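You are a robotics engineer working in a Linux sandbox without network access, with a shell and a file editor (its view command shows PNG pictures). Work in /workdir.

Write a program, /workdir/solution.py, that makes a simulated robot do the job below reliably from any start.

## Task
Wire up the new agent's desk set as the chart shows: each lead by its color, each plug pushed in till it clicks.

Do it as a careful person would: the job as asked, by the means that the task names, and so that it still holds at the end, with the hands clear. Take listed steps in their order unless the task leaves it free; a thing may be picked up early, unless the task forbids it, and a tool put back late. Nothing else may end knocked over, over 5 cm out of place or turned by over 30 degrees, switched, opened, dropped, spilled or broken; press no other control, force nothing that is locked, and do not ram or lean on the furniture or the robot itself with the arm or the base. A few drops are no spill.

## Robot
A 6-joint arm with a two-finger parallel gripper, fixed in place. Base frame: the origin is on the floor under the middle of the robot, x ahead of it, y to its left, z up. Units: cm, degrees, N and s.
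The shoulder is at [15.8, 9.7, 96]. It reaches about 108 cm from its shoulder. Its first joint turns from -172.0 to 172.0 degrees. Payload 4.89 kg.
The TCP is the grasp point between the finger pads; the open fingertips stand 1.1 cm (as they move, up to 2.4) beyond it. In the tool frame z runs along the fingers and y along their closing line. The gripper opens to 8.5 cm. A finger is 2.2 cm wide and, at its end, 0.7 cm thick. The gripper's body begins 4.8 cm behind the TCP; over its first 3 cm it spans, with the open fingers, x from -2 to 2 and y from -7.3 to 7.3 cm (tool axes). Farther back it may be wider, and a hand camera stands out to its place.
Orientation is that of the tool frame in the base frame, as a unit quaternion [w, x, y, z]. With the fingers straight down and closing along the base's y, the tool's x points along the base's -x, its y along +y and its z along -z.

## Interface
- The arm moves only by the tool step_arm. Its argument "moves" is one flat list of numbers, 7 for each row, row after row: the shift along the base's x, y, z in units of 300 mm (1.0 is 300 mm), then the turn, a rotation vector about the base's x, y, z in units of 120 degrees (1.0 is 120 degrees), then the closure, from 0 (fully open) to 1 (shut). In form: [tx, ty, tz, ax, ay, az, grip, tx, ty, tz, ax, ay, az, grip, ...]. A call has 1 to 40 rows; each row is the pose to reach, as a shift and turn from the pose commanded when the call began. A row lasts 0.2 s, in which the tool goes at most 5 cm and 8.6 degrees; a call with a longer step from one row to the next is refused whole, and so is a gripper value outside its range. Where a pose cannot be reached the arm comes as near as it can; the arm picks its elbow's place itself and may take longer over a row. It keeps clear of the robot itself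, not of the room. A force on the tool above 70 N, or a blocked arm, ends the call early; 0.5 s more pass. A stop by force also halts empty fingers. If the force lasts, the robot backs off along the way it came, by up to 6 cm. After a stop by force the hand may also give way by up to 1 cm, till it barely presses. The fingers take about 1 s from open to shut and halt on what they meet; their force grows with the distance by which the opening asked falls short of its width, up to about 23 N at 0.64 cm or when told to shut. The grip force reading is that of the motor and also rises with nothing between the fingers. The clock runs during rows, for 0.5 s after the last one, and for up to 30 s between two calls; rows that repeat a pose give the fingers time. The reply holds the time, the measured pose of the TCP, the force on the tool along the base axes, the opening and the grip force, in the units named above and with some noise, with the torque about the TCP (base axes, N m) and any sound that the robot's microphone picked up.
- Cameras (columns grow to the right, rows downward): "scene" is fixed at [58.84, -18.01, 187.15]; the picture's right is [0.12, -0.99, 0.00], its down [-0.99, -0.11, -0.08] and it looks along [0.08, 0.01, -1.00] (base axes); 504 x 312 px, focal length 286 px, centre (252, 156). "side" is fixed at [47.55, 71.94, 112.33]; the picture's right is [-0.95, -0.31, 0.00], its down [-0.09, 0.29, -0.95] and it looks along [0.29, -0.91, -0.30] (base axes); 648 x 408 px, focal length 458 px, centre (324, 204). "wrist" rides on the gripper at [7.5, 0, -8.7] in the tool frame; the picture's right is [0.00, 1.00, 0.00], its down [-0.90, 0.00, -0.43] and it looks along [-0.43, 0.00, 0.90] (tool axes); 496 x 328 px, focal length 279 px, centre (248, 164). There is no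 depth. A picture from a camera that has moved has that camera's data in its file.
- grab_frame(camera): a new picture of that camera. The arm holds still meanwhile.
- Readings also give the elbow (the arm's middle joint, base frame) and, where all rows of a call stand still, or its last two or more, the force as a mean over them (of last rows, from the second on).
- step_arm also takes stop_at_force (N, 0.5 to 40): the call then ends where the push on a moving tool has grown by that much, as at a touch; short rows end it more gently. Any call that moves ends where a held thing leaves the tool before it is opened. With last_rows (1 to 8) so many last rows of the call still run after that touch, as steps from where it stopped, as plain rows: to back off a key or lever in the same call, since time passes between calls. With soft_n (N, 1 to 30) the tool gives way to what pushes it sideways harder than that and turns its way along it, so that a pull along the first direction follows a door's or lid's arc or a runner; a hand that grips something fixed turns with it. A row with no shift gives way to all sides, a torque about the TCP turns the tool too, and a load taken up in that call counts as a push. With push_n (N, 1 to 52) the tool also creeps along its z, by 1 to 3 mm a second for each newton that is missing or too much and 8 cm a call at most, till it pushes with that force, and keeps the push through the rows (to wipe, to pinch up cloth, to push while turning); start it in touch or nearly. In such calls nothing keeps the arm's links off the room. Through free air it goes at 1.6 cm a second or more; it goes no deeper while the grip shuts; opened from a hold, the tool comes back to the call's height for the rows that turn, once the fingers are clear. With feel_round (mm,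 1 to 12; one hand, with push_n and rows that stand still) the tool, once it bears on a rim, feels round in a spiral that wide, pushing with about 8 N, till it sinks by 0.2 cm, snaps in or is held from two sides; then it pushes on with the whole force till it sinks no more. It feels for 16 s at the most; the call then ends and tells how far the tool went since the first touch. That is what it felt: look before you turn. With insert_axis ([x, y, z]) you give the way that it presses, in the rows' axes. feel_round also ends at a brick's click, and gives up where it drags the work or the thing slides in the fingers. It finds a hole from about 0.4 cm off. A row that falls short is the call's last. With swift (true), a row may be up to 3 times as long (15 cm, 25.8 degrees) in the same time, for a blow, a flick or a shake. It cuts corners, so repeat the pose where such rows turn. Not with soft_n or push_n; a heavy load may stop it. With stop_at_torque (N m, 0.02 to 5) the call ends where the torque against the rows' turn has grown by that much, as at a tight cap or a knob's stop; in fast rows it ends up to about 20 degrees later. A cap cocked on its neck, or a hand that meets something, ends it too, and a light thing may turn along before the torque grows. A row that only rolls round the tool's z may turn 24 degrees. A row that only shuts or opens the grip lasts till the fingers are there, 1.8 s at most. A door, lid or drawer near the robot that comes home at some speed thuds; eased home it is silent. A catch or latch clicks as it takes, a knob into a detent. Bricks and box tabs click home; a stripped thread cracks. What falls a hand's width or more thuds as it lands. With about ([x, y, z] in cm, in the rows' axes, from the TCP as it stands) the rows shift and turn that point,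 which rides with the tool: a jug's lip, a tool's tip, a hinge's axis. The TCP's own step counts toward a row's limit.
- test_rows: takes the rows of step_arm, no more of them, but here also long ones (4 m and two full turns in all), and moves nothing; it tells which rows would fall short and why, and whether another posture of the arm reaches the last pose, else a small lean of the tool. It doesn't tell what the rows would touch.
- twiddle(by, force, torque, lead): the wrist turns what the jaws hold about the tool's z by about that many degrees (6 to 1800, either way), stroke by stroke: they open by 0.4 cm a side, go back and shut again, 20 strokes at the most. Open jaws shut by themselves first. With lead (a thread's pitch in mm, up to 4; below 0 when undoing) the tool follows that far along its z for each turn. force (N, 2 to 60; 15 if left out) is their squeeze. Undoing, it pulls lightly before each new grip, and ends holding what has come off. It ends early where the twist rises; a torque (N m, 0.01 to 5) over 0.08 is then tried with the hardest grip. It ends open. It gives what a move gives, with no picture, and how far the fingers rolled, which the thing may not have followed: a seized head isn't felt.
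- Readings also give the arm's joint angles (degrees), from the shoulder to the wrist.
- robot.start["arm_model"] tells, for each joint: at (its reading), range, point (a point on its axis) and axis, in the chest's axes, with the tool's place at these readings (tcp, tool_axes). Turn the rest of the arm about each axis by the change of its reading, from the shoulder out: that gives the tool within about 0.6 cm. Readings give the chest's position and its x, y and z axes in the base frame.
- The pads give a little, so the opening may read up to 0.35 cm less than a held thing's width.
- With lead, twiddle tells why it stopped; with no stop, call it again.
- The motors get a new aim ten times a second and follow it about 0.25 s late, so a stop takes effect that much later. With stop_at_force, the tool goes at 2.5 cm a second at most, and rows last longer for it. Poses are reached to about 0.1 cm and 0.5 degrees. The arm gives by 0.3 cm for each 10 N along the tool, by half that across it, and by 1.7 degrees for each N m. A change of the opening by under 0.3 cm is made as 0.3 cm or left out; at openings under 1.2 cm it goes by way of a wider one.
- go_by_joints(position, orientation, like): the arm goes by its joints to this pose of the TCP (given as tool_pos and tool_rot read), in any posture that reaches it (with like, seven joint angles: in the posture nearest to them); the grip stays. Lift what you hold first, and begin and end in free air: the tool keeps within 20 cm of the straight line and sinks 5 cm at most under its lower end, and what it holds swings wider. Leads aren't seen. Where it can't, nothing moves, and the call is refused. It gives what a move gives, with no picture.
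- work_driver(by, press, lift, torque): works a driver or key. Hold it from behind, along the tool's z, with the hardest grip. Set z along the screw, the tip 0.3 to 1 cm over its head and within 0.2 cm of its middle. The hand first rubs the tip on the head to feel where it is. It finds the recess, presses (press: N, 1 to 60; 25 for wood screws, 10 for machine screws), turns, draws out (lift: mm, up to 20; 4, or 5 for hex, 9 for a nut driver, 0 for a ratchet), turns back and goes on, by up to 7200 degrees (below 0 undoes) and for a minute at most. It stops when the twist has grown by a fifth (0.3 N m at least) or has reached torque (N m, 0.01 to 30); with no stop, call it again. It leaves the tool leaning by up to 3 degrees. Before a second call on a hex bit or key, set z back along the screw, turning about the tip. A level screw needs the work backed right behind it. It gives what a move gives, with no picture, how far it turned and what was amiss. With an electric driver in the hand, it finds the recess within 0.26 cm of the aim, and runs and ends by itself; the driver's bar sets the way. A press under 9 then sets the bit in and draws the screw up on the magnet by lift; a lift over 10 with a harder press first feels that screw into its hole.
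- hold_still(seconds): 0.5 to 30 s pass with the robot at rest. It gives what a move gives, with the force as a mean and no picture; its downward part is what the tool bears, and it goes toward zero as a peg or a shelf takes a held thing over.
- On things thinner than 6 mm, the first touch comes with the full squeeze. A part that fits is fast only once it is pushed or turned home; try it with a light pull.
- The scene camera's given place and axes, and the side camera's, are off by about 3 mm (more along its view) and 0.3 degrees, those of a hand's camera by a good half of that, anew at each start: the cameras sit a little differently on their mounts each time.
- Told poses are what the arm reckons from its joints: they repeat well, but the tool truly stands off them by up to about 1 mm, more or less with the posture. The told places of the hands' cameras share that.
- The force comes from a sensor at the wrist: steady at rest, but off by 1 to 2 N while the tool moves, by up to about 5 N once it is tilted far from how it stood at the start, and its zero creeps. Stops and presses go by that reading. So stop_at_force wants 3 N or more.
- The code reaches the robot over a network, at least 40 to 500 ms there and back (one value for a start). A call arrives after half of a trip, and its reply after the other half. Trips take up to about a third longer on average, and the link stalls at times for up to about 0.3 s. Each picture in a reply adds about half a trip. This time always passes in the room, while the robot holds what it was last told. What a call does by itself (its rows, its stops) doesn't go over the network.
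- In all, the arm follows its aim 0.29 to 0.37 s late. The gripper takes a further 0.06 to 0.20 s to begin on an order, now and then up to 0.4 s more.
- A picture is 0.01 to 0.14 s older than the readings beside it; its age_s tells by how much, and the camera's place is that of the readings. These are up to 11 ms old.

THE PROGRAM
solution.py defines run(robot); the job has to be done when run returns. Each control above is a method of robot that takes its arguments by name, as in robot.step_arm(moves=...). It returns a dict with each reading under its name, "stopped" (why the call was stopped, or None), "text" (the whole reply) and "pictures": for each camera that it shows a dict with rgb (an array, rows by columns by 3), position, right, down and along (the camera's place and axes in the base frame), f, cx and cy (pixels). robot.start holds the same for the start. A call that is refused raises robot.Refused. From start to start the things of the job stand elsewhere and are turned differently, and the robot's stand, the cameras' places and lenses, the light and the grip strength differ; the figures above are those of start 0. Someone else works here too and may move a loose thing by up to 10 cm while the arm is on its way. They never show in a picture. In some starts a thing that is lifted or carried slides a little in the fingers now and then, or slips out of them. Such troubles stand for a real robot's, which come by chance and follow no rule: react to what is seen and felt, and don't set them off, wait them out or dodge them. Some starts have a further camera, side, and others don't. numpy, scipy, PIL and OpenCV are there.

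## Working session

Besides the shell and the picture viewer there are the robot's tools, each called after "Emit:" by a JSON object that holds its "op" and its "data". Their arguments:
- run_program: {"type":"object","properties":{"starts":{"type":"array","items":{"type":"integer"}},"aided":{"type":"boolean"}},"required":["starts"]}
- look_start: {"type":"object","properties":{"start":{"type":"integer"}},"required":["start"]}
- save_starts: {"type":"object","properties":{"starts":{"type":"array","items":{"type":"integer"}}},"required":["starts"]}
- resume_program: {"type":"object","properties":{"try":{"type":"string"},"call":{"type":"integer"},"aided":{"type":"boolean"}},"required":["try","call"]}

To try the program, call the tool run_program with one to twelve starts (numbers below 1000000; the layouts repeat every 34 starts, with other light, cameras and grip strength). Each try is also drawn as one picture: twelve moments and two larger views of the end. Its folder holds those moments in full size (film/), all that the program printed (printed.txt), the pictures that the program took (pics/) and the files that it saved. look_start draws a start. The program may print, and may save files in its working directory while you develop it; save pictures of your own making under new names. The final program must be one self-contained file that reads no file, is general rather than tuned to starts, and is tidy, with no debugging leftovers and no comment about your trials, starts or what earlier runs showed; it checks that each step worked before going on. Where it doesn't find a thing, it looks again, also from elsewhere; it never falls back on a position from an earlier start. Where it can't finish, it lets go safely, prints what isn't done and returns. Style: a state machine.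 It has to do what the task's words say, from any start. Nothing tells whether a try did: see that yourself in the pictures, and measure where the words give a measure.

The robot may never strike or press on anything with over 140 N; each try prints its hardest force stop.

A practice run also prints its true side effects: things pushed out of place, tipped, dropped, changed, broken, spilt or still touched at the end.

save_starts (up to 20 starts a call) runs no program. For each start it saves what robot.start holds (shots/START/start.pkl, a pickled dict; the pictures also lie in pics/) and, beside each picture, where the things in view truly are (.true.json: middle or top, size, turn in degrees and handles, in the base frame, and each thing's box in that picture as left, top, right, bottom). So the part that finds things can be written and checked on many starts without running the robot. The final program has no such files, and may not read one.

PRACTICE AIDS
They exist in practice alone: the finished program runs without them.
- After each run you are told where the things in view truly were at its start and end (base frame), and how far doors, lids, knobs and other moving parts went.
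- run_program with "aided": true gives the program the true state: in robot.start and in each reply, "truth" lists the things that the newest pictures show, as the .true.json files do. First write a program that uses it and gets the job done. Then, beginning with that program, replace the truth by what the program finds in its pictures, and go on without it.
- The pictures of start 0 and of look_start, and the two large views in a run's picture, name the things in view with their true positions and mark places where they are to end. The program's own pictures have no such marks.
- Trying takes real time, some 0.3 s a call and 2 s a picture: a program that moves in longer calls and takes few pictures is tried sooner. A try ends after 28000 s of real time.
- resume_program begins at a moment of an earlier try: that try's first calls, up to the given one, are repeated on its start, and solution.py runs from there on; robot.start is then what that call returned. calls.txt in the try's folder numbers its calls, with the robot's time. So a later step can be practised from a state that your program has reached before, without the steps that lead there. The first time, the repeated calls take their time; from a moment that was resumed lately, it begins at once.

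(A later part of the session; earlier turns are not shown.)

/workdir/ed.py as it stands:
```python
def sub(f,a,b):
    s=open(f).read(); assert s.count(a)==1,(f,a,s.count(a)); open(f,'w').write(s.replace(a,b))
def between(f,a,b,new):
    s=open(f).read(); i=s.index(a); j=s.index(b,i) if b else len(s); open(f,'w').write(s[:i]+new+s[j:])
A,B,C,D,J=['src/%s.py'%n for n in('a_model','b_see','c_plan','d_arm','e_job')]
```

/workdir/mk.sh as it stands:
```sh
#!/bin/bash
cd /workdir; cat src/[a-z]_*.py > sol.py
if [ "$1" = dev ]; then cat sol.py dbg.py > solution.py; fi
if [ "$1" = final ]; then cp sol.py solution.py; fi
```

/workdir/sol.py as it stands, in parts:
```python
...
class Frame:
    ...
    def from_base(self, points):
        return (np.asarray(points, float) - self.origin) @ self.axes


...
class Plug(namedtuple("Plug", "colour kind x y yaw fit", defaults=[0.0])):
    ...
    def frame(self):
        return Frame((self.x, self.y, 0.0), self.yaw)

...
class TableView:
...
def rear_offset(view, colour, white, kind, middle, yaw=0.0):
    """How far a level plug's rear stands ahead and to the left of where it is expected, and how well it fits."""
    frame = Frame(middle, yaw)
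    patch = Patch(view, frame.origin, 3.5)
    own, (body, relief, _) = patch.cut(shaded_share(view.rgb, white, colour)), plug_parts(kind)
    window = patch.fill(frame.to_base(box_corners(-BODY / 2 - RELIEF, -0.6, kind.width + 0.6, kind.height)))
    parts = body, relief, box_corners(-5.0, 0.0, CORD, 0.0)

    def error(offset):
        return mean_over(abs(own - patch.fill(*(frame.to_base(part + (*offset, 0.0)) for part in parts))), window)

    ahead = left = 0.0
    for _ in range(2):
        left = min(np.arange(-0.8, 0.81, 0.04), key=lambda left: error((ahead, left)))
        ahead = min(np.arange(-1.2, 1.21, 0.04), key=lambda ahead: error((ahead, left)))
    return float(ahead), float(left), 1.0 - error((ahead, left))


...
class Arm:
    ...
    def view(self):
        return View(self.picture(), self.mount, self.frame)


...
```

Emit:
{"op": "run_program", "data": {"starts": [37,41,57,59]}}

```text
start 37: the program ran to its end; ended at 793 s after 399 calls; force stops 0; side effects: none; picture: runs/011_start37/film.png
truly, at the start (base frame, cm): red lead middle [59.3, -19.0, 74.3]; red plug middle [70.3, -15.2, 74.5], turned -86.0 degrees; red plug middle [70.7, -21.2, 74.5], turned -86.0 degrees; green lead middle [61.6, 1.0, 74.3]; green plug middle [72.2, 5.5, 74.5], turned -82.0 degrees; green plug middle [73.1, -0.4, 74.5], turned -82.0 degrees; blue lead middle [57.0, -44.5, 74.3]; blue plug middle [66.9, -38.5, 74.6], turned -74.0 degrees; blue plug middle [68.6, -44.2, 74.6], turned -74.0 degrees; yellow lead middle [62.1, -30.4, 74.3]; yellow plug middle [73.5, -28.2, 74.6], turned -94.0 degrees; yellow plug middle [73.0, -34.2, 74.6], turned -94.0 degrees; purple lead middle [52.9, -69.7, 74.3]; purple plug middle [60.9, -61.7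, 74.5], turned -61.0 degrees; purple plug middle [63.9, -66.9, 74.5], turned -61.0 degrees; orange lead middle [58.1, -53.7, 74.3]
truly, at the end (base frame, cm): red lead middle [69.3, 2.7, 75.8]; red plug middle [80.3, 6.5, 77.3], turned -90.0 degrees; red plug middle [80.3, -1.3, 77.3], turned -90.0 degrees; green lead middle [69.3, -11.0, 75.8]; green plug middle [80.3, -6.7, 77.3], turned -90.0 degrees; green plug middle [80.3, -14.5, 77.3], turned -90.0 degrees; blue lead middle [69.7, -27.9, 75.8]; blue plug middle [80.3, -20.5, 77.3], turned -90.0 degrees; blue plug middle [80.3, -35.5, 77.3], turned -90.0 degrees; yellow lead middle [70.0, -35.3, 75.7]; yellow plug middle [80.3, -26.5, 77.3], turned -90.0 degrees; yellow plug middle [80.3, -44.0, 77.3], turned -90.0 degrees; purple lead middle [69.6, -56.8, 75.7]; purple plug middle [80.1, -50.0, 77.3], turned -90.0 degrees; purple plug middle [80.1, -63.8, 77.3], turned -90.0 degrees; orange lead middle [69.8, -64.1, 75.8]
                                                                                                                                                                                                                                                                                                                                                                                                                                                                                                                                                                                                                                                                                                                                                                                                                                                                                                                                                                                                                                                                                                                                                                                                                                                                                                                                                                                                                                                     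                                                                                                                                                                                                                                                                                                                                                                                                                                                                                                                                                                                                                                                                                                                                                                                                                                                                                                                                                                                                                                       
SUMMARY t=793 plugged 12 {'make_room': 3, 'inspect': 12, 'grasp': 12, 'carry': 12, 'find_hole': 12} []

start 41: the program ran to its end; ended at 657 s after 365 calls; force stops 0; side effects: none; picture: runs/011_start41/film.png
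truly, at the start (base frame, cm): red lead middle [45.3, -0.6, 74.3]; red plug middle [56.9, -0.3, 74.5], turned -104.0 degrees; red plug middle [55.5, -6.2, 74.5], turned -104.0 degrees; green lead middle [49.9, 17.9, 74.3]; green plug middle [57.9, 26.3, 74.5], turned -58.0 degrees; green plug middle [61.0, 21.2, 74.5], turned -58.0 degrees; blue lead middle [55.1, -14.8, 74.3]; blue plug middle [65.9, -18.7, 74.6], turned -125.0 degrees; blue plug middle [62.5, -23.7, 74.6], turned -125.0 degrees; yellow lead middle [54.0, -9.1, 74.7]; yellow plug middle [64.5, -5.1, 74.6], turned -82.0 degrees; yellow plug middle [65.4, -11.0, 74.6], turned -82.0 degrees; purple lead middle [51.4, -50.2, 74.3]; purple plug middle [60.2, -43.0, 74.5], turned -66.0 degrees; purple plug middle [62.6, -48.4, 74.5], turned -66.0 degrees; orange lead middle [56.0, -30.2, 74.3]
truly, at the end (base frame, cm): red lead middle [59.3, 22.4, 75.8]; red plug middle [70.3, 26.5, 77.3], turned -90.0 degrees; red plug middle [70.3, 18.7, 77.3], turned -90.0 degrees; green lead middle [59.3, 9.5, 75.8]; green plug middle [70.3, 13.3, 77.3], turned -90.0 degrees; green plug middle [70.3, 5.5, 77.3], turned -90.0 degrees; blue lead middle [59.7, -7.9, 75.7]; blue plug middle [70.3, -0.5, 77.3], turned -90.0 degrees; blue plug middle [70.3, -15.5, 77.3], turned -90.0 degrees; yellow lead middle [60.0, -14.6, 75.9]; yellow plug middle [70.3, -6.5, 77.3], turned -90.0 degrees; yellow plug middle [70.3, -24.0, 77.3], turned -90.0 degrees; purple lead middle [59.6, -36.8, 75.8]; purple plug middle [70.1, -30.0, 77.3], turned -90.0 degrees; purple plug middle [70.1, -43.8, 77.3], turned -90.0 degrees; orange lead middle [59.8, -44.2, 75.8]
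                                                                                                                                                                                                                                                                                                                                                                                                                                                                                                                                                                                                                                                                                                                                                                                                                                                                                                                                                                                                                                                                                                                                                                                                                                                                                                                                                                                                                                                                                                                                                                                                                                                                                                                                                                                                                                                                                                                                                                                                                                                                                                                                                                                                                                                                                                                                                                                                                                                                               
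SUMMARY t=657 plugged 12 {'make_room': 3, 'inspect': 12, 'grasp': 12, 'carry': 12, 'find_hole': 12, 'regrip': 1} []

start 57: the program ran to its end; ended at 851 s after 504 calls; force stops 0; side effects: none; picture: runs/011_start57/film.png
truly, at the start (base frame, cm): red lead middle [65.9, -12.2, 74.3]; red plug middle [77.3, -10.1, 74.5], turned -94.0 degrees; red plug middle [76.9, -16.1, 74.5], turned -94.0 degrees; green lead middle [57.1, 0.6, 74.3]; green plug middle [68.6, 0.1, 74.5], turned -107.0 degrees; green plug middle [66.9, -5.6, 74.5], turned -107.0 degrees; blue lead middle [65.5, -42.2, 74.3]; blue plug middle [74.4, -34.8, 74.6], turned -65.0 degrees; blue plug middle [76.9, -40.2, 74.6], turned -65.0 degrees; yellow lead middle [65.0, -29.6, 74.3]; yellow plug middle [74.6, -23.4, 74.6], turned -72.0 degrees; yellow plug middle [76.5, -29.1, 74.6], turned -72.0 degrees; purple lead middle [52.7, -53.7, 74.3]; purple plug middle [64.1, -54.6, 74.5], turned -110.0 degrees; purple plug middle [62.0, -60.2, 74.5], turned -110.0 degrees; orange lead middle [61.8, -52.3, 74.3]
truly, at the end (base frame, cm): red lead middle [69.3, 2.6, 75.8]; red plug middle [80.3, 6.5, 77.3], turned -90.0 degrees; red plug middle [80.3, -1.3, 77.3], turned -90.0 degrees; green lead middle [69.6, -12.1, 75.7]; green plug middle [80.3, -6.7, 77.3], turned -90.0 degrees; green plug middle [80.3, -14.5, 77.3], turned -90.0 degrees; blue lead middle [69.7, -28.0, 75.7]; blue plug middle [80.3, -20.5, 77.3], turned -90.0 degrees; blue plug middle [80.3, -35.5, 77.3], turned -90.0 degrees; yellow lead middle [69.9, -35.3, 75.8]; yellow plug middle [80.3, -26.5, 77.3], turned -90.0 degrees; yellow plug middle [80.3, -44.0, 77.3], turned -90.0 degrees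; purple lead middle [69.6, -56.9, 75.8]; purple plug middle [80.1, -50.0, 77.3], turned -90.0 degrees; purple plug middle [80.1, -63.9, 77.3], turned -90.0 degrees; orange lead middle [69.8, -64.3, 75.7]
                                                                                                                                                                                                                                                                                                                                                                                                                                                                                                                                                                                                                                                                                                                                                                                                                                                                                                                                                                                                                                                                                                                                                                                                                                                                                                                                                                                                                                                                                                                                                                                                                                                                                                                                                                                                                                                                                                                                                                                                                                                                                                                                                                                                                                                                                   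                                                                                                                                                                                          
SUMMARY t=851 plugged 12 {'make_room': 2, 'inspect': 17, 'grasp': 17, 'carry': 17, 'find_hole': 12, 'lay_down': 5} []

start 59: the program ran to its end; ended at 713 s after 424 calls; force stops 0; side effects: none; picture: runs/011_start59/film.png
truly, at the start (base frame, cm): red lead middle [58.7, -13.9, 74.3]; red plug middle [68.4, -8.0, 74.5], turned -74.0 degrees; red plug middle [70.4, -13.7, 74.5], turned -81.0 degrees; green lead middle [48.3, -3.8, 74.3]; green plug middle [59.1, 0.3, 74.5], turned -84.0 degrees; green plug middle [59.8, -5.6, 74.5], turned -84.0 degrees; blue lead middle [47.9, -31.8, 74.3]; blue plug middle [58.6, -27.4, 74.6], turned -80.0 degrees; blue plug middle [59.3, -33.2, 74.6], turned -84.0 degrees; yellow lead middle [54.3, -24.6, 74.3]; yellow plug middle [64.2, -21.1, 74.6], turned -87.0 degrees; yellow plug middle [66.5, -26.9, 74.6], turned -97.0 degrees; purple lead middle [51.8, -65.2, 74.3]; purple plug middle [63.1, -64.3, 74.5], turned -101.0 degrees; purple plug middle [62.0, -70.2, 74.5], turned -101.0 degrees; orange lead middle [57.4, -39.7, 74.3]
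truly, at the end (base frame, cm): red lead middle [64.3, 2.6, 75.8]; red plug middle [75.3, 6.5, 77.3], turned -90.0 degrees; red plug middle [75.4, -1.3, 77.3], turned -90.0 degrees; green lead middle [64.3, -10.8, 75.7]; green plug middle [75.3, -6.7, 77.3], turned -90.0 degrees; green plug middle [75.4, -14.5, 77.3], turned -90.0 degrees; blue lead middle [64.7, -27.9, 75.8]; blue plug middle [75.3, -20.5, 77.3], turned -90.0 degrees; blue plug middle [75.3, -35.5, 77.3], turned -90.0 degrees; yellow lead middle [65.0, -35.2, 75.7]; yellow plug middle [75.3, -26.5, 77.3], turned -90.0 degrees; yellow plug middle [75.3, -44.0, 77.3], turned -90.0 degrees; purple lead middle [64.6, -56.9, 75.8]; purple plug middle [75.1, -50.0, 77.3], turned -90.0 degrees; purple plug middle [75.1, -63.8, 77.3], turned -90.0 degrees; orange lead middle [64.8, -64.1, 75.9]
                                                                                                                                                                                                                                                                                                                                                                                                                                                                                                                                                                                                                                                                                                                                                                                                                                                                                                                                                                                                                                                                                                                                                                                                                                                                                                                                                                                                                                                                                                                                                                                         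                                                                                                                                                                                                                                                                                                                                                                                                                                                                                                                                                                                                                                                                                                                                                                                                                                                                     
SUMMARY t=713 plugged 12 {'make_room': 4, 'inspect': 14, 'grasp': 14, 'draw_out': 2, 'carry': 12, 'find_hole': 12, 'lay_down': 2} []
```

```bash
cd /workdir && python ir.py 011; grep -h "sight_ports" runs/011_*/printed.txt | cut -d')' -f3; grep -A1 -h "rear y=-36" runs/011_*/printed.txt | cut -c1-100; grep -h -B3 "regrip" runs/011_start41/printed.txt | cut -c1-100 | head; grep -B6 "regrip" runs/011_start41/printed.txt | grep rear; grep "rear" runs/011_start41/printed.txt | tail -13
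```

```text
37 t=793 plugged 12  long surveys 0 | #37 ora(-20.9 -19.4 5 f0.92) c1.5 | #37 rear y=-36.8 0.28 0.00 fit 0.89
41 t=657 plugged 12  long surveys 0 | #55 t618 REGRIP after press_home
57 t=851 plugged 12  long surveys 0 | #11 ora(-9.2 -20.5 -7 f0.92) c1.5 | #11 rear y=-36.7 0.76 0.04 fit 0.87 | #12 t72 LAY_DOWN after carry | #16 ora(-6.7 -36.5 -39 f0.94) c1.5 | #16 rear y=-36.6 0.92 0.12 fit 0.86 | #17 t116 LAY_DOWN after carry | #21 ora(-6.6 -36.4 -38 f0.93) c1.5 | #21 rear y=-36.7 0.72 0.00 fit 0.86 | #22 t161 LAY_DOWN after carry | #26 ora(-6.2 -36.7 -27 f0.93) c1.5 | #26 rear y=-36.7 0.72 0.00 fit 0.90 | #27 t205 LAY_DOWN after carry | #53 ora(-6.2 -36.8 -26 f0.94) c1.5 | #53 rear y=-36.7 0.72 0.00 fit 0.90 | #54 t468 LAY_DOWN after carry | #57 ora(-6.1 -36.7 -25 f0.93) c1.5 | #57 rear y=-36.7 0.64 0.00 fit 0.89 | #58 rim x3
59 t=713 plugged 12  long surveys 0 | #24 gre(-19.9 33.5 21 f0.92) CORD | #44 rim x1 | #46 rear y=-36.7 0.32 -0.04 fit 0.94 | #47 rim x1 | #60 blu(-20.2 2.8 -19 f0.89) CORD
[18, 18, 25, 48]
[18, 18, 18, 18]
[18, 18, 25, 48]
[18, 18, 18, 32]
      rear y=-36.8 0.28 0.00 fit 0.89
363 #38 carry [0.2s] seat (-3.07 -36.70 5.43 0.00 48.11) w 1.68
--
      rear y=-36.7 0.20 0.00 fit 0.96
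788 #79 check_ports [2.2s] 
--
      rear y=-36.7 0.04 0.00 fit 0.95
183 #23 carry [0.2s] seat (-2.34 -36.69 5.61 0.00 18.03) w 1.68
--
      rear y=-36.7 0.12 -0.04 fit 0.96
      rear y=42.0 0.12 0.04 fit 0.96
--
      rear y=-36.7 0.76 0.04 fit 0.87
60 #12 carry [0.2s] seat (-3.03 -36.70 5.40 0.00 47.73) w 1.68
--
      rear y=-36.6 0.92 0.12 fit 0.86
104 #17 carry [0.2s] seat (-3.03 -36.70 5.33 0.00 48.26) w 1.68
--
      rear y=-36.7 0.72 0.00 fit 0.86
149 #22 carry [0.2s] seat (-3.08 -36.70 5.41 0.00 47.40) w 1.68
--
      rear y=-36.7 0.72 0.00 fit 0.90
193 #27 carry [0.2s] seat (-3.06 -36.70 5.43 0.00 48.04) w 1.68
--
      rear y=-36.7 0.72 0.00 fit 0.90
456 #54 carry [0.2s] seat (-3.01 -36.70 5.43 0.00 47.92) w 1.68
--
      rear y=-36.7 0.64 0.00 fit 0.89
494 #58 carry [0.2s] seat (-3.06 -36.70 5.42 0.00 47.70) w 1.68
--
      rear y=-36.7 0.28 0.00 fit 0.96
847 #95 check_ports [2.1s] 
--
      rear y=-36.7 0.32 -0.04 fit 0.94
418 #47 carry [0.2s] seat (-2.70 -36.70 5.61 0.00 31.88) w 1.67
--
      rear y=-36.7 0.16 -0.08 fit 0.95
      rear y=9.0 0.00 0.00 fit 0.93
      call (-2.39 34.20 5.05) F (0.10 -0.40 1.70) w 3.12 5.0  
      call (-2.38 34.21 5.06) F (0.21 -0.31 1.64) w 1.12 None  
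      fingers 0.0 at z 2.41 -> z 2.42 w 1.12 F (0.21 -0.31 1.64)
618 #55 regrip [0.0s] 
--
All twelve plugs have clicked home.
657 #67 park [0.0s] 
                                                                                                    
SUMMARY t=657 plugged 12 {'make_room': 3, 'inspect': 12, 'grasp': 12, 'carry': 12, 'find_hole': 12, 
      rear y=-36.7 0.12 -0.04 fit 0.96
      rear y=42.0 0.12 0.04 fit 0.96
      rear y=34.2 0.12 0.00 fit 0.95
      rear y=34.2 0.08 0.04 fit 0.94
      rear y=28.8 0.08 0.00 fit 0.95
      rear y=21.0 0.08 0.04 fit 0.95
      rear y=15.0 0.16 0.00 fit 0.96
      rear y=9.0 0.04 0.00 fit 0.94
      rear y=0.0 0.16 0.04 fit 0.97
      rear y=-8.5 0.08 0.00 fit 0.94
      rear y=-14.5 0.12 0.00 fit 0.97
      rear y=-20.5 0.12 -0.04 fit 0.95
      rear y=-28.3 0.16 0.00 fit 0.97
      rear y=-36.7 0.12 -0.04 fit 0.96
      rear y=42.0 0.12 0.04 fit 0.96
```

```bash
cd /workdir && cat raw.sh; ./raw.sh 011_start57 58 | cut -c1-90; ./raw.sh 011_start41 55 | cut -c1-90
```

```text
#!/bin/bash
# raw.sh RUN pic : the log from the inspect before this picture's carry to the next survey
awk -v k="#$2" '{buf[NR]=$0} $2==k && !s {s=NR} s && NR>s && $3=="survey" {e=NR; exit} END{a=s; while(a>1 && buf[a] !~ / inspect /) a--; if(!e) e=NR; for(i=a;i<e;i++) print buf[i]}' runs/$1/printed.txt | grep -v " None  *$\| 8.0  *$" | sed 's/\[[0-9.]*s\] //; s/^ *//; s/stopped in row [0-9]*: the force on the tool changed.*aske/STOP/; s/\([0-9]\.[0-9][0-9]\)[0-9]*/\1/g; s/headset amp //; s/computer //; s/cord=False//' | grep -v "^[0-9]* #[0-9]* \(grasp\|find_hole\|press_home\|release\)" | cut -c1-140
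479 #57 inspect ora(-6.1 -36.7 -25 f0.93) -> reader USB grip (-7.56 -36.01 2.56 -24.84 48.
fingers 0.0 at z 0.11 -> z 0.12 w 1.68 F (-1.75 1.04 2.38)
rear y=-36.7 0.64 0.00 fit 0.89
494 #58 carry seat (-3.06 -36.70 5.42 0.00 47.70) w 1.68
call (-3.68 -36.71 5.47) F (-3.51 2.89 1.10) w 1.68 13.0 stopped in row 15: the force on t
call (-3.70 -36.71 5.32) F (-3.31 2.69 2.80) w 1.68 13.0 stopped in row 15: the force on t
call (-3.61 -36.75 5.53) F (-3.21 2.49 0.60) w 1.68 13.0 stopped in row 16: the force on t
call (-3.30 -36.73 5.52) F (-2.21 2.39 0.80) w 1.68 15.85 STOP 
call (-2.92 -36.77 5.55) F (-15.45 8.56 2.23) w 1.68 23.62  snap
577 #54 inspect red(-14.7 16.3 -68 f0.92) -> REC grip (-14.98 17.06 2.76 -67.73 18.00)  op
fingers 0.0 at z 0.17 -> z 0.08 w 1.09 F (-0.33 -0.01 0.39)
rear y=34.2 0.12 0.00 fit 0.95
599 #55 carry seat (-2.34 34.20 5.52 0.00 17.99) w 1.12
call (-3.00 34.22 5.52) F (-3.89 -0.55 1.32) w 1.09 13.0  
call (-2.57 34.23 5.53) F (-0.50 -0.20 0.30) w 1.09 15.61 STOP 
call (-2.47 34.25 5.55) F (-20.83 -1.53 5.22) w 1.09 25.72  
call (-2.39 34.20 5.05) F (0.10 -0.40 1.70) w 3.12 5.0  
fingers 0.0 at z 2.41 -> z 2.42 w 1.12 F (0.21 -0.31 1.64)
618 #55 regrip 
call (-2.13 34.22 5.06) F (-7.18 0.23 3.35) w 1.12 19.10  snap
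```

```bash
cd /workdir && python - <<'E'
from ed import *
sub(B,'''    return float(ahead), float(left), 1.0 - error((ahead, left))''','''    sight = frame.from_base(view.position)
    trust = min(sight[2] / np.hypot(*sight[:2]) / 0.55, 1.0)  # a shallow view tells little about the distance
    return float(trust * ahead), float(left), 1.0 - error((ahead, left))''')
E
./mk.sh dev
```

```text
(no output)
```

Emit:
{"op": "run_program", "data": {"starts": [47,49,50,51,52,55,56,60,61,62,63,64]}}

```text
start 47: the program ran to its end; ended at 726 s after 420 calls; force stops 0; side effects: none; picture: runs/012_start47/film.png
truly, at the start (base frame, cm): red lead middle [61.4, -1.7, 74.3]; red plug middle [70.8, 4.6, 74.5], turned -70.0 degrees; red plug middle [73.2, -0.9, 74.5], turned -75.0 degrees; green lead middle [66.6, 17.1, 74.3]; green plug middle [75.1, 24.9, 74.5], turned -63.0 degrees; green plug middle [77.9, 19.6, 74.5], turned -63.0 degrees; blue lead middle [64.3, -25.7, 74.5]; blue plug middle [75.6, -22.6, 74.6], turned -90.0 degrees; blue plug middle [75.4, -28.6, 74.6], turned -89.0 degrees; yellow lead middle [67.7, -13.4, 74.3]; yellow plug middle [79.6, -11.7, 74.6], turned -92.0 degrees; yellow plug middle [77.9, -16.5, 74.6], turned -91.0 degrees; purple lead middle [57.1, -45.3, 74.3]; purple plug middle [68.4, -45.5, 74.5], turned -107.0 degrees; purple plug middle [66.7, -51.3, 74.5], turned -107.0 degrees; orange lead middle [61.5, -33.3, 74.4]
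truly, at the end (base frame, cm): red lead middle [74.3, 17.6, 75.8]; red plug middle [85.3, 21.5, 77.3], turned -90.0 degrees; red plug middle [85.4, 13.7, 77.3], turned -90.0 degrees; green lead middle [74.3, 4.2, 75.7]; green plug middle [85.3, 8.3, 77.3], turned -90.0 degrees; green plug middle [85.4, 0.5, 77.3], turned -90.0 degrees; blue lead middle [75.4, -15.4, 75.9]; blue plug middle [85.3, -5.5, 77.2], turned -90.0 degrees; blue plug middle [85.3, -20.5, 77.3], turned -90.0 degrees; yellow lead middle [75.3, -18.4, 75.7]; yellow plug middle [85.3, -11.5, 77.3], turned -90.0 degrees; yellow plug middle [85.3, -29.0, 77.3], turned -92.0 degrees; purple lead middle [74.6, -41.7, 75.5]; purple plug middle [85.0, -35.0, 77.2], turned -91.0 degrees; purple plug middle [85.1, -48.9, 77.3], turned -90.0 degrees; orange lead middle [75.0, -47.8, 75.6]
                                                                                                                                                                                                                                                                                                                                                                                                                                                                                                                                                                                                                                                                                                                                                                                                                                                                                                                                                                                                                                                                                                                                                                                                                                                                                                                                                                                                                                                                                                                                                                                             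                                                                                                                                                                                                                                                                                                                                                                                                                                                                                                                                                                                                                                                                                                                                                                                                                                                    
SUMMARY t=726 plugged 12 {'make_room': 2, 'inspect': 14, 'grasp': 14, 'draw_out': 1, 'carry': 12, 'find_hole': 12, 'regrip': 1, 'lay_down': 1} []

start 49: the program ran to its end; ended at 643 s after 393 calls; force stops 0; side effects: none; picture: runs/012_start49/film.png
truly, at the start (base frame, cm): red lead middle [61.7, 1.3, 74.3]; red plug middle [73.7, 1.8, 74.5], turned -130.0 degrees; red plug middle [69.9, -2.8, 74.5], turned -130.0 degrees; green lead middle [54.5, 6.4, 74.3]; green plug middle [65.3, 10.7, 74.5], turned -83.0 degrees; green plug middle [66.0, 4.8, 74.5], turned -83.0 degrees; blue lead middle [52.3, -41.1, 74.3]; blue plug middle [61.2, -33.7, 74.6], turned -66.0 degrees; blue plug middle [63.7, -39.2, 74.6], turned -66.0 degrees; yellow lead middle [53.0, -19.3, 74.3]; yellow plug middle [64.6, -19.3, 74.6], turned -105.0 degrees; yellow plug middle [63.0, -25.1, 74.6], turned -105.0 degrees; purple lead middle [61.7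, -56.7, 74.3]; purple plug middle [73.4, -55.2, 74.5], turned -121.0 degrees; purple plug middle [70.4, -60.4, 74.5], turned -121.0 degrees; orange lead middle [54.6, -52.4, 74.3]
truly, at the end (base frame, cm): red lead middle [65.9, 3.3, 75.8]; red plug middle [75.4, 11.5, 77.3], turned -90.0 degrees; red plug middle [75.4, 3.7, 77.3], turned -90.0 degrees; green lead middle [64.3, -5.8, 75.8]; green plug middle [75.3, -1.7, 77.3], turned -90.0 degrees; green plug middle [75.3, -9.5, 77.3], turned -90.0 degrees; blue lead middle [64.7, -23.0, 75.7]; blue plug middle [75.3, -15.5, 77.3], turned -90.0 degrees; blue plug middle [75.3, -30.5, 77.3], turned -90.0 degrees; yellow lead middle [64.9, -30.3, 75.8]; yellow plug middle [75.3, -21.6, 77.3], turned -90.0 degrees; yellow plug middle [75.3, -39.0, 77.3], turned -90.0 degrees; purple lead middle [65.1, -54.2, 75.7]; purple plug middle [75.1, -45.1, 77.3], turned -90.0 degrees; purple plug middle [75.1, -58.8, 77.2], turned -90.0 degrees; orange lead middle [64.7, -59.2, 76.0]
                                                                                                                                                                                                                                                                                                                                                                                                                                                                                                                                                                                                                                                                                                                                                                                                                                                                                                                                                                                                                                                                                                                                                                                                                                                                                                                                                                                                      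                                                                                                                                                                                                                                                                                                                                                                                                                                                                                                                                                                                                                                                                                                                                                                                                                                                                                                                                                                                                                                                                        
SUMMARY t=643 plugged 12 {'make_room': 3, 'inspect': 13, 'grasp': 13, 'carry': 13, 'find_hole': 12, 'recover': 1} []

start 50: the program ran to its end; ended at 750 s after 407 calls; force stops 0; side effects: none; picture: runs/012_start50/film.png
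truly, at the start (base frame, cm): red lead middle [60.9, 2.1, 74.3]; red plug middle [72.0, 6.2, 74.5], turned -79.0 degrees; red plug middle [72.0, -0.1, 74.5], turned -86.0 degrees; green lead middle [65.3, 11.5, 74.3]; green plug middle [75.8, 16.4, 74.5], turned -80.0 degrees; green plug middle [76.9, 10.5, 74.5], turned -80.0 degrees; blue lead middle [64.8, -18.9, 74.3]; blue plug middle [76.2, -20.9, 74.6], turned -115.0 degrees; blue plug middle [73.6, -26.4, 74.6], turned -115.0 degrees; yellow lead middle [66.7, -8.3, 74.3]; yellow plug middle [78.3, -7.8, 74.6], turned -99.0 degrees; yellow plug middle [76.9, -13.7, 74.6], turned -103.0 degrees; purple lead middle [67.2, -48.7, 74.3]; purple plug middle [78.8, -47.7, 74.5], turned -99.0 degrees; purple plug middle [77.0, -53.6, 74.5], turned -98.0 degrees; orange lead middle [63.9, -44.0, 74.4]
truly, at the end (base frame, cm): red lead middle [69.3, 17.6, 75.8]; red plug middle [80.3, 21.5, 77.3], turned -90.0 degrees; red plug middle [80.3, 13.7, 77.3], turned -90.0 degrees; green lead middle [69.4, 3.5, 75.7]; green plug middle [80.3, 8.3, 77.3], turned -90.0 degrees; green plug middle [80.2, 0.5, 77.3], turned -90.0 degrees; blue lead middle [69.7, -12.9, 75.8]; blue plug middle [80.3, -5.5, 77.3], turned -90.0 degrees; blue plug middle [80.3, -20.5, 77.3], turned -90.0 degrees; yellow lead middle [70.0, -20.3, 75.7]; yellow plug middle [80.3, -11.5, 77.3], turned -90.0 degrees; yellow plug middle [80.3, -29.0, 77.3], turned -90.0 degrees; purple lead middle [70.1, -44.1, 76.0]; purple plug middle [80.1, -35.0, 77.3], turned -90.0 degrees; purple plug middle [80.1, -48.8, 77.3], turned -90.0 degrees; orange lead middle [69.9, -48.0, 75.9]
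                                                                                                                                                                                                                                                                                                                                                                                                                                                                                                                                                                                                                                                                                                                                                                                                                                                                                                                                                                                                                                                                                                                                                                                                                                                                                                                                                                                                                                                                                                                                                                                                                                                                                                                                                                                                                                                                                                                                                                                                                                                                                                                                                                                                                                                                                                                                                                                                                                                              
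SUMMARY t=750 plugged 12 {'make_room': 2, 'inspect': 14, 'grasp': 14, 'draw_out': 2, 'carry': 12, 'find_hole': 12, 'lay_down': 2} []

start 51: the program ran to its end; ended at 647 s after 389 calls; force stops 0; side effects: none; picture: runs/012_start51/film.png
truly, at the start (base frame, cm): red lead middle [51.1, -14.1, 74.3]; red plug middle [61.3, -8.5, 74.5], turned -76.0 degrees; red plug middle [62.8, -14.3, 74.5], turned -76.0 degrees; green lead middle [61.5, 2.1, 74.3]; green plug middle [72.9, 4.5, 74.5], turned -93.0 degrees; green plug middle [72.5, -1.5, 74.5], turned -93.0 degrees; blue lead middle [56.2, -31.7, 74.3]; blue plug middle [67.5, -29.3, 74.6], turned -93.0 degrees; blue plug middle [67.2, -35.3, 74.6], turned -93.0 degrees; yellow lead middle [61.5, -19.7, 74.3]; yellow plug middle [72.1, -15.1, 74.6], turned -82.0 degrees; yellow plug middle [72.9, -21.1, 74.6], turned -82.0 degrees; purple lead middle [56.5, -69.7, 74.3]; purple plug middle [63.4, -60.7, 74.5], turned -53.0 degrees; purple plug middle [67.0, -65.5, 74.5], turned -53.0 degrees; orange lead middle [56.7, -45.7, 74.3]
truly, at the end (base frame, cm): red lead middle [64.3, 7.7, 75.8]; red plug middle [75.4, 11.5, 77.3], turned -90.0 degrees; red plug middle [75.3, 3.7, 77.3], turned -90.0 degrees; green lead middle [64.3, -5.6, 75.8]; green plug middle [75.3, -1.7, 77.3], turned -90.0 degrees; green plug middle [75.3, -9.5, 77.3], turned -90.0 degrees; blue lead middle [64.7, -23.0, 75.8]; blue plug middle [75.3, -15.5, 77.3], turned -90.0 degrees; blue plug middle [75.3, -30.5, 77.3], turned -90.0 degrees; yellow lead middle [65.0, -30.3, 75.7]; yellow plug middle [75.3, -21.6, 77.3], turned -90.0 degrees; yellow plug middle [75.3, -39.0, 77.3], turned -90.0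 degrees; purple lead middle [64.6, -51.9, 75.8]; purple plug middle [75.1, -45.1, 77.3], turned -90.0 degrees; purple plug middle [75.1, -58.9, 77.3], turned -90.0 degrees; orange lead middle [64.8, -59.2, 75.8]
                                                                                                                                                                                                                                                                                                                                                                                                                                                                                                                                                                                                                                                                                                                                                                                                                                                                                                                                                                                                                                                                                                                                                                                                                                                                                                                                                                                                                                                                                                                                                                                                                                                                                                                                                                                                                                                                                                                                                                                                                                                                                                                                                                                                                                                                           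                                                                                                                                                                                                                 
SUMMARY t=646 plugged 12 {'make_room': 3, 'inspect': 12, 'grasp': 12, 'carry': 12, 'find_hole': 12} []

start 52: the program ran to its end; ended at 607 s after 387 calls; force stops 1, the hardest at 77 N; side effects: none; picture: runs/012_start52/film.png
truly, at the start (base frame, cm): red lead middle [62.3, 7.8, 74.3]; red plug middle [73.3, 11.4, 74.5], turned -87.0 degrees; red plug middle [73.6, 5.4, 74.5], turned -87.0 degrees; green lead middle [59.8, 19.8, 74.3]; green plug middle [68.4, 27.6, 74.5], turned -63.0 degrees; green plug middle [71.2, 22.3, 74.5], turned -63.0 degrees; blue lead middle [56.9, -19.9, 74.4]; blue plug middle [67.7, -15.8, 74.6], turned -84.0 degrees; blue plug middle [68.3, -21.7, 74.7], turned -85.0 degrees; yellow lead middle [67.1, -23.4, 74.3]; yellow plug middle [75.7, -15.6, 74.6], turned -63.0 degrees; yellow plug middle [78.4, -21.0, 74.6], turned -63.0 degrees; purple lead middle [53.8, -37.6, 74.3]; purple plug middle [64.8, -40.2, 74.5], turned -119.0 degrees; purple plug middle [61.9, -45.5, 74.5], turned -119.0 degrees; orange lead middle [66.1, -38.2, 74.3]
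truly, at the end (base frame, cm): red lead middle [69.3, 22.7, 75.8]; red plug middle [80.3, 26.5, 77.3], turned -90.0 degrees; red plug middle [80.3, 18.7, 77.3], turned -90.0 degrees; green lead middle [69.3, 9.3, 75.8]; green plug middle [80.3, 13.3, 77.3], turned -90.0 degrees; green plug middle [80.3, 5.5, 77.3], turned -90.0 degrees; blue lead middle [69.7, -8.0, 75.7]; blue plug middle [80.3, -0.5, 77.3], turned -90.0 degrees; blue plug middle [80.3, -15.5, 77.2], turned -90.0 degrees; yellow lead middle [69.9, -15.1, 75.8]; yellow plug middle [80.3, -6.5, 77.3], turned -90.0 degrees; yellow plug middle [80.3, -24.0, 77.3], turned -90.0 degrees; purple lead middle [70.4, -39.8, 75.9]; purple plug middle [80.1, -30.1, 77.3], turned -89.0 degrees; purple plug middle [80.1, -43.8, 77.3], turned -90.0 degrees; orange lead middle [70.0, -42.9, 75.9]
                                                                                                                                                                                                                                                                                                                                                                                                                                                                                                                                                                                                                                                                                                                                                                                                                                                                                                                                                                                                                                                                                                                                                                                                                                                                                                                                                                                                                                                                                                                                                                                              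                                                                                                                                                                                                                                                                                                                                                                                                                                                                                                                                                                                                                                                                                                                                                                                                                                                                                 
SUMMARY t=606 plugged 12 {'make_room': 2, 'inspect': 13, 'grasp': 13, 'carry': 12, 'find_hole': 12, 'regrip': 1} []

start 55: the program ran to its end; ended at 819 s after 466 calls; force stops 0; side effects: none; picture: runs/012_start55/film.png
truly, at the start (base frame, cm): red lead middle [61.6, 1.3, 74.4]; red plug middle [73.7, 3.8, 74.5], turned -92.0 degrees; red plug middle [71.9, -2.0, 74.5], turned -91.0 degrees; green lead middle [50.8, 8.8, 74.3]; green plug middle [62.4, 8.7, 74.5], turned -105.0 degrees; green plug middle [60.8, 3.0, 74.6], turned -108.0 degrees; blue lead middle [62.0, -19.8, 74.3]; blue plug middle [73.3, -22.5, 74.6], turned -119.0 degrees; blue plug middle [70.4, -27.8, 74.6], turned -119.0 degrees; yellow lead middle [57.1, -4.9, 74.4]; yellow plug middle [67.8, -5.8, 74.7], turned -115.0 degrees; yellow plug middle [67.3, -11.7, 74.6], turned -112.0 degrees; purple lead middle [60.6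, -57.0, 74.3]; purple plug middle [68.1, -48.4, 74.5], turned -56.0 degrees; purple plug middle [71.4, -53.3, 74.5], turned -56.0 degrees; orange lead middle [54.8, -42.5, 74.3]
truly, at the end (base frame, cm): red lead middle [71.3, 6.0, 77.1]; red plug middle [75.3, 21.4, 77.3], turned -88.0 degrees; red plug middle [70.6, 4.3, 74.8], turned -155.0 degrees; green lead middle [64.3, 4.5, 75.7]; green plug middle [75.3, 8.3, 77.3], turned -90.0 degrees; green plug middle [75.3, 0.5, 77.3], turned -90.0 degrees; blue lead middle [64.7, -13.0, 75.6]; blue plug middle [75.3, -5.5, 77.3], turned -90.0 degrees; blue plug middle [75.3, -20.5, 77.3], turned -90.0 degrees; yellow lead middle [69.9, -14.8, 77.2]; yellow plug middle [75.3, -11.5, 77.3], turned -91.0 degrees; yellow plug middle [75.3, -29.0, 77.3], turned -90.0 degrees; purple lead middle [64.6, -41.9, 75.7]; purple plug middle [75.1, -35.0, 77.3], turned -90.0 degrees; purple plug middle [75.1, -48.8, 77.3], turned -90.0 degrees; orange lead middle [64.8, -49.1, 75.8]
                                                                                                                                                                                                                                                                                                                                                                                                                                                                                                                                                                                                                                                                                                                                                                                                                                                                                                                                                                                                                                                                                                                                                                                                                                                                                                                                                                                                           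                                                                                                                                                                                                                                                                                                                                                                                                                                                                                                                                                                                                                                                                                                                                                                                                                                                                                                                                                                                                                                      
SUMMARY t=819 plugged 11 {'make_room': 3, 'inspect': 12, 'grasp': 12, 'draw_out': 1, 'carry': 11, 'find_hole': 11, 'regrip': 6, 'lay_down': 1} []

start 56: the program ran to its end; ended at 933 s after 573 calls; force stops 0; side effects: none; picture: runs/012_start56/film.png
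truly, at the start (base frame, cm): red lead middle [61.8, 0.0, 74.3]; red plug middle [71.5, 6.3, 74.5], turned -72.0 degrees; red plug middle [73.3, 0.6, 74.5], turned -72.0 degrees; green lead middle [49.2, 10.3, 74.3]; green plug middle [60.8, 9.2, 74.5], turned -110.0 degrees; green plug middle [58.7, 3.6, 74.6], turned -110.0 degrees; blue lead middle [54.6, -17.7, 74.5]; blue plug middle [66.0, -19.7, 74.7], turned -115.0 degrees; blue plug middle [63.4, -25.1, 74.6], turned -115.0 degrees; yellow lead middle [58.1, -12.4, 74.3]; yellow plug middle [68.0, -6.5, 74.6], turned -74.0 degrees; yellow plug middle [69.7, -12.3, 74.6], turned -74.0 degrees; purple lead middle [58.7, -57.6, 74.3]; purple plug middle [69.9, -55.9, 74.5], turned -97.0 degrees; purple plug middle [69.2, -61.9, 74.5], turned -97.0 degrees; orange lead middle [54.2, -36.2, 74.3]
truly, at the end (base frame, cm): red lead middle [64.3, 17.6, 75.7]; red plug middle [75.3, 21.5, 77.3], turned -90.0 degrees; red plug middle [75.4, 13.7, 77.3], turned -90.0 degrees; green lead middle [64.4, 3.7, 75.8]; green plug middle [75.3, 8.3, 77.3], turned -90.0 degrees; green plug middle [75.3, 0.5, 77.3], turned -90.0 degrees; blue lead middle [64.7, -13.0, 75.7]; blue plug middle [75.3, -5.5, 77.3], turned -90.0 degrees; blue plug middle [75.3, -20.5, 77.3], turned -90.0 degrees; yellow lead middle [64.9, -20.3, 75.8]; yellow plug middle [75.3, -11.5, 77.3], turned -90.0 degrees; yellow plug middle [75.3, -29.0, 77.3], turned -90.0 degrees; purple lead middle [64.6, -41.9, 75.8]; purple plug middle [75.1, -35.1, 77.3], turned -90.0 degrees; purple plug middle [75.1, -48.8, 77.3], turned -90.0 degrees; orange lead middle [64.8, -49.2, 75.9]
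                                                                                                                                                                                                                                                                                                                                                                                                                                                                                                                                                                                                                                                                                                                                                                                                                                                                                                                                                                                                                                                                                                                                                                                                                                                                                                                                                                                                                                                                                                                                                                                                                                                                                                                                                                                                                                                                                                                                                                                                                                                                                                                                                                                                                                                                                                                                                                                                                                                              
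SUMMARY t=933 plugged 12 {'make_room': 3, 'inspect': 17, 'grasp': 17, 'draw_out': 3, 'carry': 12, 'find_hole': 12, 'lay_down': 3} []

start 60: the program ran to its end; ended at 688 s after 395 calls; force stops 0; side effects: none; picture: runs/012_start60/film.png
truly, at the start (base frame, cm): red lead middle [63.7, -6.8, 74.3]; red plug middle [73.5, -0.6, 74.5], turned -73.0 degrees; red plug middle [75.3, -6.3, 74.5], turned -73.0 degrees; green lead middle [60.0, 7.5, 74.3]; green plug middle [71.2, 10.5, 74.5], turned -90.0 degrees; green plug middle [71.1, 4.5, 74.5], turned -90.0 degrees; blue lead middle [66.0, -31.6, 74.3]; blue plug middle [77.3, -34.2, 74.6], turned -118.0 degrees; blue plug middle [74.5, -39.5, 74.6], turned -118.0 degrees; yellow lead middle [60.1, -19.0, 74.3]; yellow plug middle [71.3, -16.2, 74.6], turned -91.0 degrees; yellow plug middle [71.2, -22.2, 74.6], turned -91.0 degrees; purple lead middle [64.5, -62.4, 74.3]; purple plug middle [74.6, -58.9, 74.5], turned -89.0 degrees; purple plug middle [76.2, -64.7, 74.5], turned -93.0 degrees; orange lead middle [56.5, -51.4, 74.3]
truly, at the end (base frame, cm): red lead middle [69.3, 7.7, 75.8]; red plug middle [80.3, 11.5, 77.3], turned -90.0 degrees; red plug middle [80.3, 3.7, 77.3], turned -90.0 degrees; green lead middle [69.3, -5.7, 75.8]; green plug middle [80.3, -1.7, 77.3], turned -90.0 degrees; green plug middle [80.3, -9.5, 77.3], turned -90.0 degrees; blue lead middle [69.7, -23.0, 75.7]; blue plug middle [80.3, -15.5, 77.3], turned -90.0 degrees; blue plug middle [80.3, -30.5, 77.3], turned -90.0 degrees; yellow lead middle [69.9, -30.3, 75.8]; yellow plug middle [80.3, -21.5, 77.3], turned -90.0 degrees; yellow plug middle [80.3, -39.0, 77.3], turned -90.0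 degrees; purple lead middle [69.6, -51.8, 75.7]; purple plug middle [80.1, -45.0, 77.3], turned -90.0 degrees; purple plug middle [80.1, -58.8, 77.3], turned -90.0 degrees; orange lead middle [69.8, -59.1, 75.9]
                                                                                                                                                                                                                                                                                                                                                                                                                                                                                                                                                                                                                                                                                                                                                                                                                                                                                                                                                                                                                                                                                                                                                                                                                                                                                                                                                                                                                                                                                                                                                                                                                                                                                                                                                                                                                                                                                                                                                                                                                                                                                                                                                                                                                                                                           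                                                                                                                                                                                                  
SUMMARY t=688 plugged 12 {'make_room': 3, 'inspect': 13, 'grasp': 13, 'carry': 13, 'find_hole': 12, 'lay_down': 1} []

start 61: the program ran to its end; ended at 858 s after 434 calls; force stops 0; side effects: none; picture: runs/012_start61/film.png
truly, at the start (base frame, cm): red lead middle [53.8, 8.9, 74.3]; red plug middle [65.0, 11.8, 74.5], turned -91.0 degrees; red plug middle [64.9, 5.8, 74.5], turned -91.0 degrees; green lead middle [51.6, 26.2, 74.3]; green plug middle [63.2, 27.2, 74.5], turned -100.0 degrees; green plug middle [62.1, 21.3, 74.5], turned -100.0 degrees; blue lead middle [59.9, -16.2, 74.5]; blue plug middle [71.2, -13.6, 74.6], turned -91.0 degrees; blue plug middle [70.9, -19.6, 74.7], turned -91.0 degrees; yellow lead middle [54.9, 0.3, 74.3]; yellow plug middle [66.4, -1.0, 74.6], turned -112.0 degrees; yellow plug middle [64.2, -6.6, 74.6], turned -112.0 degrees; purple lead middle [54.7, -48.2, 74.3]; purple plug middle [63.8, -41.5, 74.5], turned -69.0 degrees; purple plug middle [66.0, -47.1, 74.5], turned -69.0 degrees; orange lead middle [60.4, -22.7, 74.3]
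truly, at the end (base frame, cm): red lead middle [64.3, 22.6, 75.7]; red plug middle [75.4, 26.5, 77.3], turned -90.0 degrees; red plug middle [75.3, 18.7, 77.3], turned -90.0 degrees; green lead middle [64.3, 9.2, 75.8]; green plug middle [75.4, 13.3, 77.3], turned -90.0 degrees; green plug middle [75.3, 5.5, 77.3], turned -90.0 degrees; blue lead middle [64.7, -7.7, 75.7]; blue plug middle [75.3, -0.6, 77.3], turned -90.0 degrees; blue plug middle [75.3, -15.5, 77.3], turned -90.0 degrees; yellow lead middle [64.9, -15.3, 75.8]; yellow plug middle [75.3, -6.5, 77.3], turned -90.0 degrees; yellow plug middle [75.3, -24.0, 77.3], turned -90.0 degrees; purple lead middle [64.6, -37.0, 75.7]; purple plug middle [75.1, -30.1, 77.3], turned -90.0 degrees; purple plug middle [75.1, -43.9, 77.3], turned -90.0 degrees; orange lead middle [64.8, -44.1, 75.8]
                                                                                                                                                                                                                                                                                                                                                                                                                                                                                                                                                                                                                                                                                                                                                                                                                                                                                                                                                                                                                                                                                                                                                                                                                                                                                                                                                                                                                                                                                                                                                                                              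                                                                                                                                                                                                                                                                                                                                                                                                                                                                                                                                                                                                                                                                                                                                                                                                                                                                                              
SUMMARY t=858 plugged 12 {'make_room': 4, 'inspect': 13, 'grasp': 13, 'carry': 12, 'find_hole': 12} []

start 62: the program ran to its end; ended at 605 s after 359 calls; force stops 0; side effects: none; picture: runs/012_start62/film.png
truly, at the start (base frame, cm): red lead middle [66.6, 0.5, 74.3]; red plug middle [78.1, -1.1, 74.5], turned -113.0 degrees; red plug middle [75.8, -6.6, 74.5], turned -113.0 degrees; green lead middle [63.6, 23.8, 74.3]; green plug middle [74.4, 19.5, 74.5], turned -127.0 degrees; green plug middle [70.8, 14.7, 74.5], turned -127.0 degrees; blue lead middle [65.8, -27.5, 74.3]; blue plug middle [76.9, -30.7, 74.6], turned -121.0 degrees; blue plug middle [73.8, -35.8, 74.6], turned -121.0 degrees; yellow lead middle [60.3, -15.2, 74.3]; yellow plug middle [71.4, -18.1, 74.6], turned -120.0 degrees; yellow plug middle [68.5, -23.3, 74.6], turned -120.0 degrees; purple lead middle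 [57.4, -65.0, 74.3]; purple plug middle [65.9, -57.4, 74.5], turned -64.0 degrees; purple plug middle [68.6, -62.8, 74.5], turned -64.0 degrees; orange lead middle [51.4, -44.5, 74.2]
truly, at the end (base frame, cm): red lead middle [69.3, 12.5, 75.8]; red plug middle [80.3, 16.5, 77.3], turned -90.0 degrees; red plug middle [80.3, 8.7, 77.3], turned -90.0 degrees; green lead middle [69.3, -0.7, 75.8]; green plug middle [80.3, 3.3, 77.3], turned -90.0 degrees; green plug middle [80.3, -4.5, 77.3], turned -90.0 degrees; blue lead middle [69.7, -18.0, 75.7]; blue plug middle [80.3, -10.5, 77.3], turned -90.0 degrees; blue plug middle [80.3, -25.5, 77.3], turned -90.0 degrees; yellow lead middle [69.9, -25.3, 75.8]; yellow plug middle [80.3, -16.5, 77.3], turned -90.0 degrees; yellow plug middle [80.3, -34.0, 77.3], turned -90.0 degrees; purple lead middle [69.6, -46.8, 75.7]; purple plug middle [80.1, -40.0, 77.3], turned -90.0 degrees; purple plug middle [80.1, -53.8, 77.3], turned -90.0 degrees; orange lead middle [69.8, -54.1, 75.8]
                                                                                                                                                                                                                                                                                                                                                                                                                                                                                                                                                                                                                                                                                                                                                                                                                                                                                                                                                                                                                                                                                                                                                                                                                                                                                                                                                                                                  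                                                                                                                                                                                                                                                                                                                                                                                                                                                                                                                                                                                                                                                                                                                                                                                                                                                                                                                                                                                                                                                                                          
SUMMARY t=605 plugged 12 {'make_room': 2, 'inspect': 12, 'grasp': 12, 'carry': 12, 'find_hole': 12} []

start 63: the program ran to its end; ended at 917 s after 474 calls; force stops 0; side effects: none; picture: runs/012_start63/film.png
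truly, at the start (base frame, cm): red lead middle [56.7, -6.2, 74.3]; red plug middle [65.5, 1.2, 74.5], turned -65.0 degrees; red plug middle [68.1, -4.2, 74.5], turned -65.0 degrees; green lead middle [55.7, 14.0, 74.3]; green plug middle [67.2, 12.2, 74.5], turned -114.0 degrees; green plug middle [64.8, 6.7, 74.5], turned -114.0 degrees; blue lead middle [44.2, -24.7, 74.3]; blue plug middle [55.0, -20.4, 74.6], turned -82.0 degrees; blue plug middle [55.7, -27.1, 74.6], turned -87.0 degrees; yellow lead middle [57.1, -18.5, 74.3]; yellow plug middle [66.2, -11.3, 74.6], turned -67.0 degrees; yellow plug middle [68.5, -16.8, 74.6], turned -66.0 degrees; purple lead middle [52.4, -44.4, 74.3]; purple plug middle [63.6, -46.3, 74.5], turned -115.0 degrees; purple plug middle [61.1, -51.7, 74.5], turned -115.0 degrees; orange lead middle [55.4, -36.3, 74.3]
truly, at the end (base frame, cm): red lead middle [59.3, 17.6, 75.8]; red plug middle [70.3, 21.5, 77.3], turned -90.0 degrees; red plug middle [70.3, 13.7, 77.3], turned -90.0 degrees; green lead middle [59.5, 3.0, 75.7]; green plug middle [70.4, 8.3, 77.3], turned -90.0 degrees; green plug middle [70.2, 0.5, 77.3], turned -90.0 degrees; blue lead middle [59.7, -12.9, 75.7]; blue plug middle [70.3, -5.5, 77.3], turned -90.0 degrees; blue plug middle [70.3, -20.5, 77.3], turned -90.0 degrees; yellow lead middle [60.0, -20.2, 75.7]; yellow plug middle [70.3, -11.5, 77.3], turned -90.0 degrees; yellow plug middle [70.3, -29.0, 77.3], turned -90.0 degrees; purple lead middle [59.6, -41.8, 75.8]; purple plug middle [70.1, -35.0, 77.3], turned -90.0 degrees; purple plug middle [70.1, -48.8, 77.3], turned -90.0 degrees; orange lead middle [59.8, -49.1, 75.7]
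                                                                                                                                                                                                                                                                                                                                                                                                                                                                                                                                                                                                                                                                                                                                                                                                                                                                                                                                                                                                                                                                                                                                                                                                                                                                                                                                                                                                                                                                                                                                                                                                                                                                                                                                                                                                                                                                                                                                                                                                                                                                                                                                                                                                                                                                                                                                                                                                                                                 
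SUMMARY t=917 plugged 12 {'make_room': 4, 'inspect': 13, 'grasp': 13, 'draw_out': 1, 'carry': 12, 'find_hole': 12, 'regrip': 2, 'lay_down': 1} []

start 64: the program ran to its end; ended at 762 s after 423 calls; force stops 0; side effects: none; picture: runs/012_start64/film.png
truly, at the start (base frame, cm): red lead middle [60.2, -1.4, 74.3]; red plug middle [71.8, -1.3, 74.5], turned -104.0 degrees; red plug middle [70.3, -7.1, 74.5], turned -104.0 degrees; green lead middle [60.9, 11.8, 74.3]; green plug middle [70.9, 17.7, 74.5], turned -75.0 degrees; green plug middle [72.5, 11.9, 74.5], turned -75.0 degrees; blue lead middle [50.9, -22.3, 74.4]; blue plug middle [62.5, -22.7, 74.6], turned -107.0 degrees; blue plug middle [60.6, -28.5, 74.7], turned -107.0 degrees; yellow lead middle [61.4, -19.4, 74.3]; yellow plug middle [70.1, -16.7, 74.6], turned -60.0 degrees; yellow plug middle [73.1, -21.9, 74.6], turned -60.0 degrees; purple lead middle [57.7, -46.3, 74.3]; purple plug middle [69.0, -46.9, 74.5], turned -109.0 degrees; purple plug middle [67.1, -52.6, 74.5], turned -109.0 degrees; orange lead middle [56.6, -31.4, 74.3]
truly, at the end (base frame, cm): red lead middle [64.3, 17.7, 75.8]; red plug middle [75.3, 21.5, 77.3], turned -90.0 degrees; red plug middle [75.3, 13.7, 77.3], turned -90.0 degrees; green lead middle [64.4, 3.7, 75.7]; green plug middle [75.3, 8.3, 77.3], turned -90.0 degrees; green plug middle [75.3, 0.5, 77.3], turned -90.0 degrees; blue lead middle [64.7, -12.9, 75.8]; blue plug middle [75.3, -5.5, 77.3], turned -90.0 degrees; blue plug middle [75.3, -20.5, 77.3], turned -90.0 degrees; yellow lead middle [65.6, -18.3, 75.7]; yellow plug middle [75.3, -11.5, 77.3], turned -90.0 degrees; yellow plug middle [75.3, -29.0,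 77.3], turned -90.0 degrees; purple lead middle [64.6, -41.8, 75.8]; purple plug middle [75.1, -35.0, 77.3], turned -90.0 degrees; purple plug middle [75.1, -48.8, 77.3], turned -90.0 degrees; orange lead middle [64.8, -49.1, 75.7]
                                                                                                                                                                                                                                                                                                                                                                                                                                                                                                                                                                                                                                                                                                                                                                                                                                                                                                                                                                                                                                                                                                                                                                                                                                                                                                                                                                                                                                                                                                                                                                                                                                                                                                                                                                                                                                                                                                                                                                                                                                                                                                                                                                                                                                                       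                                                                                                                                                                                                       
SUMMARY t=762 plugged 12 {'make_room': 3, 'inspect': 13, 'grasp': 13, 'draw_out': 1, 'carry': 12, 'find_hole': 12, 'lay_down': 1} []
```

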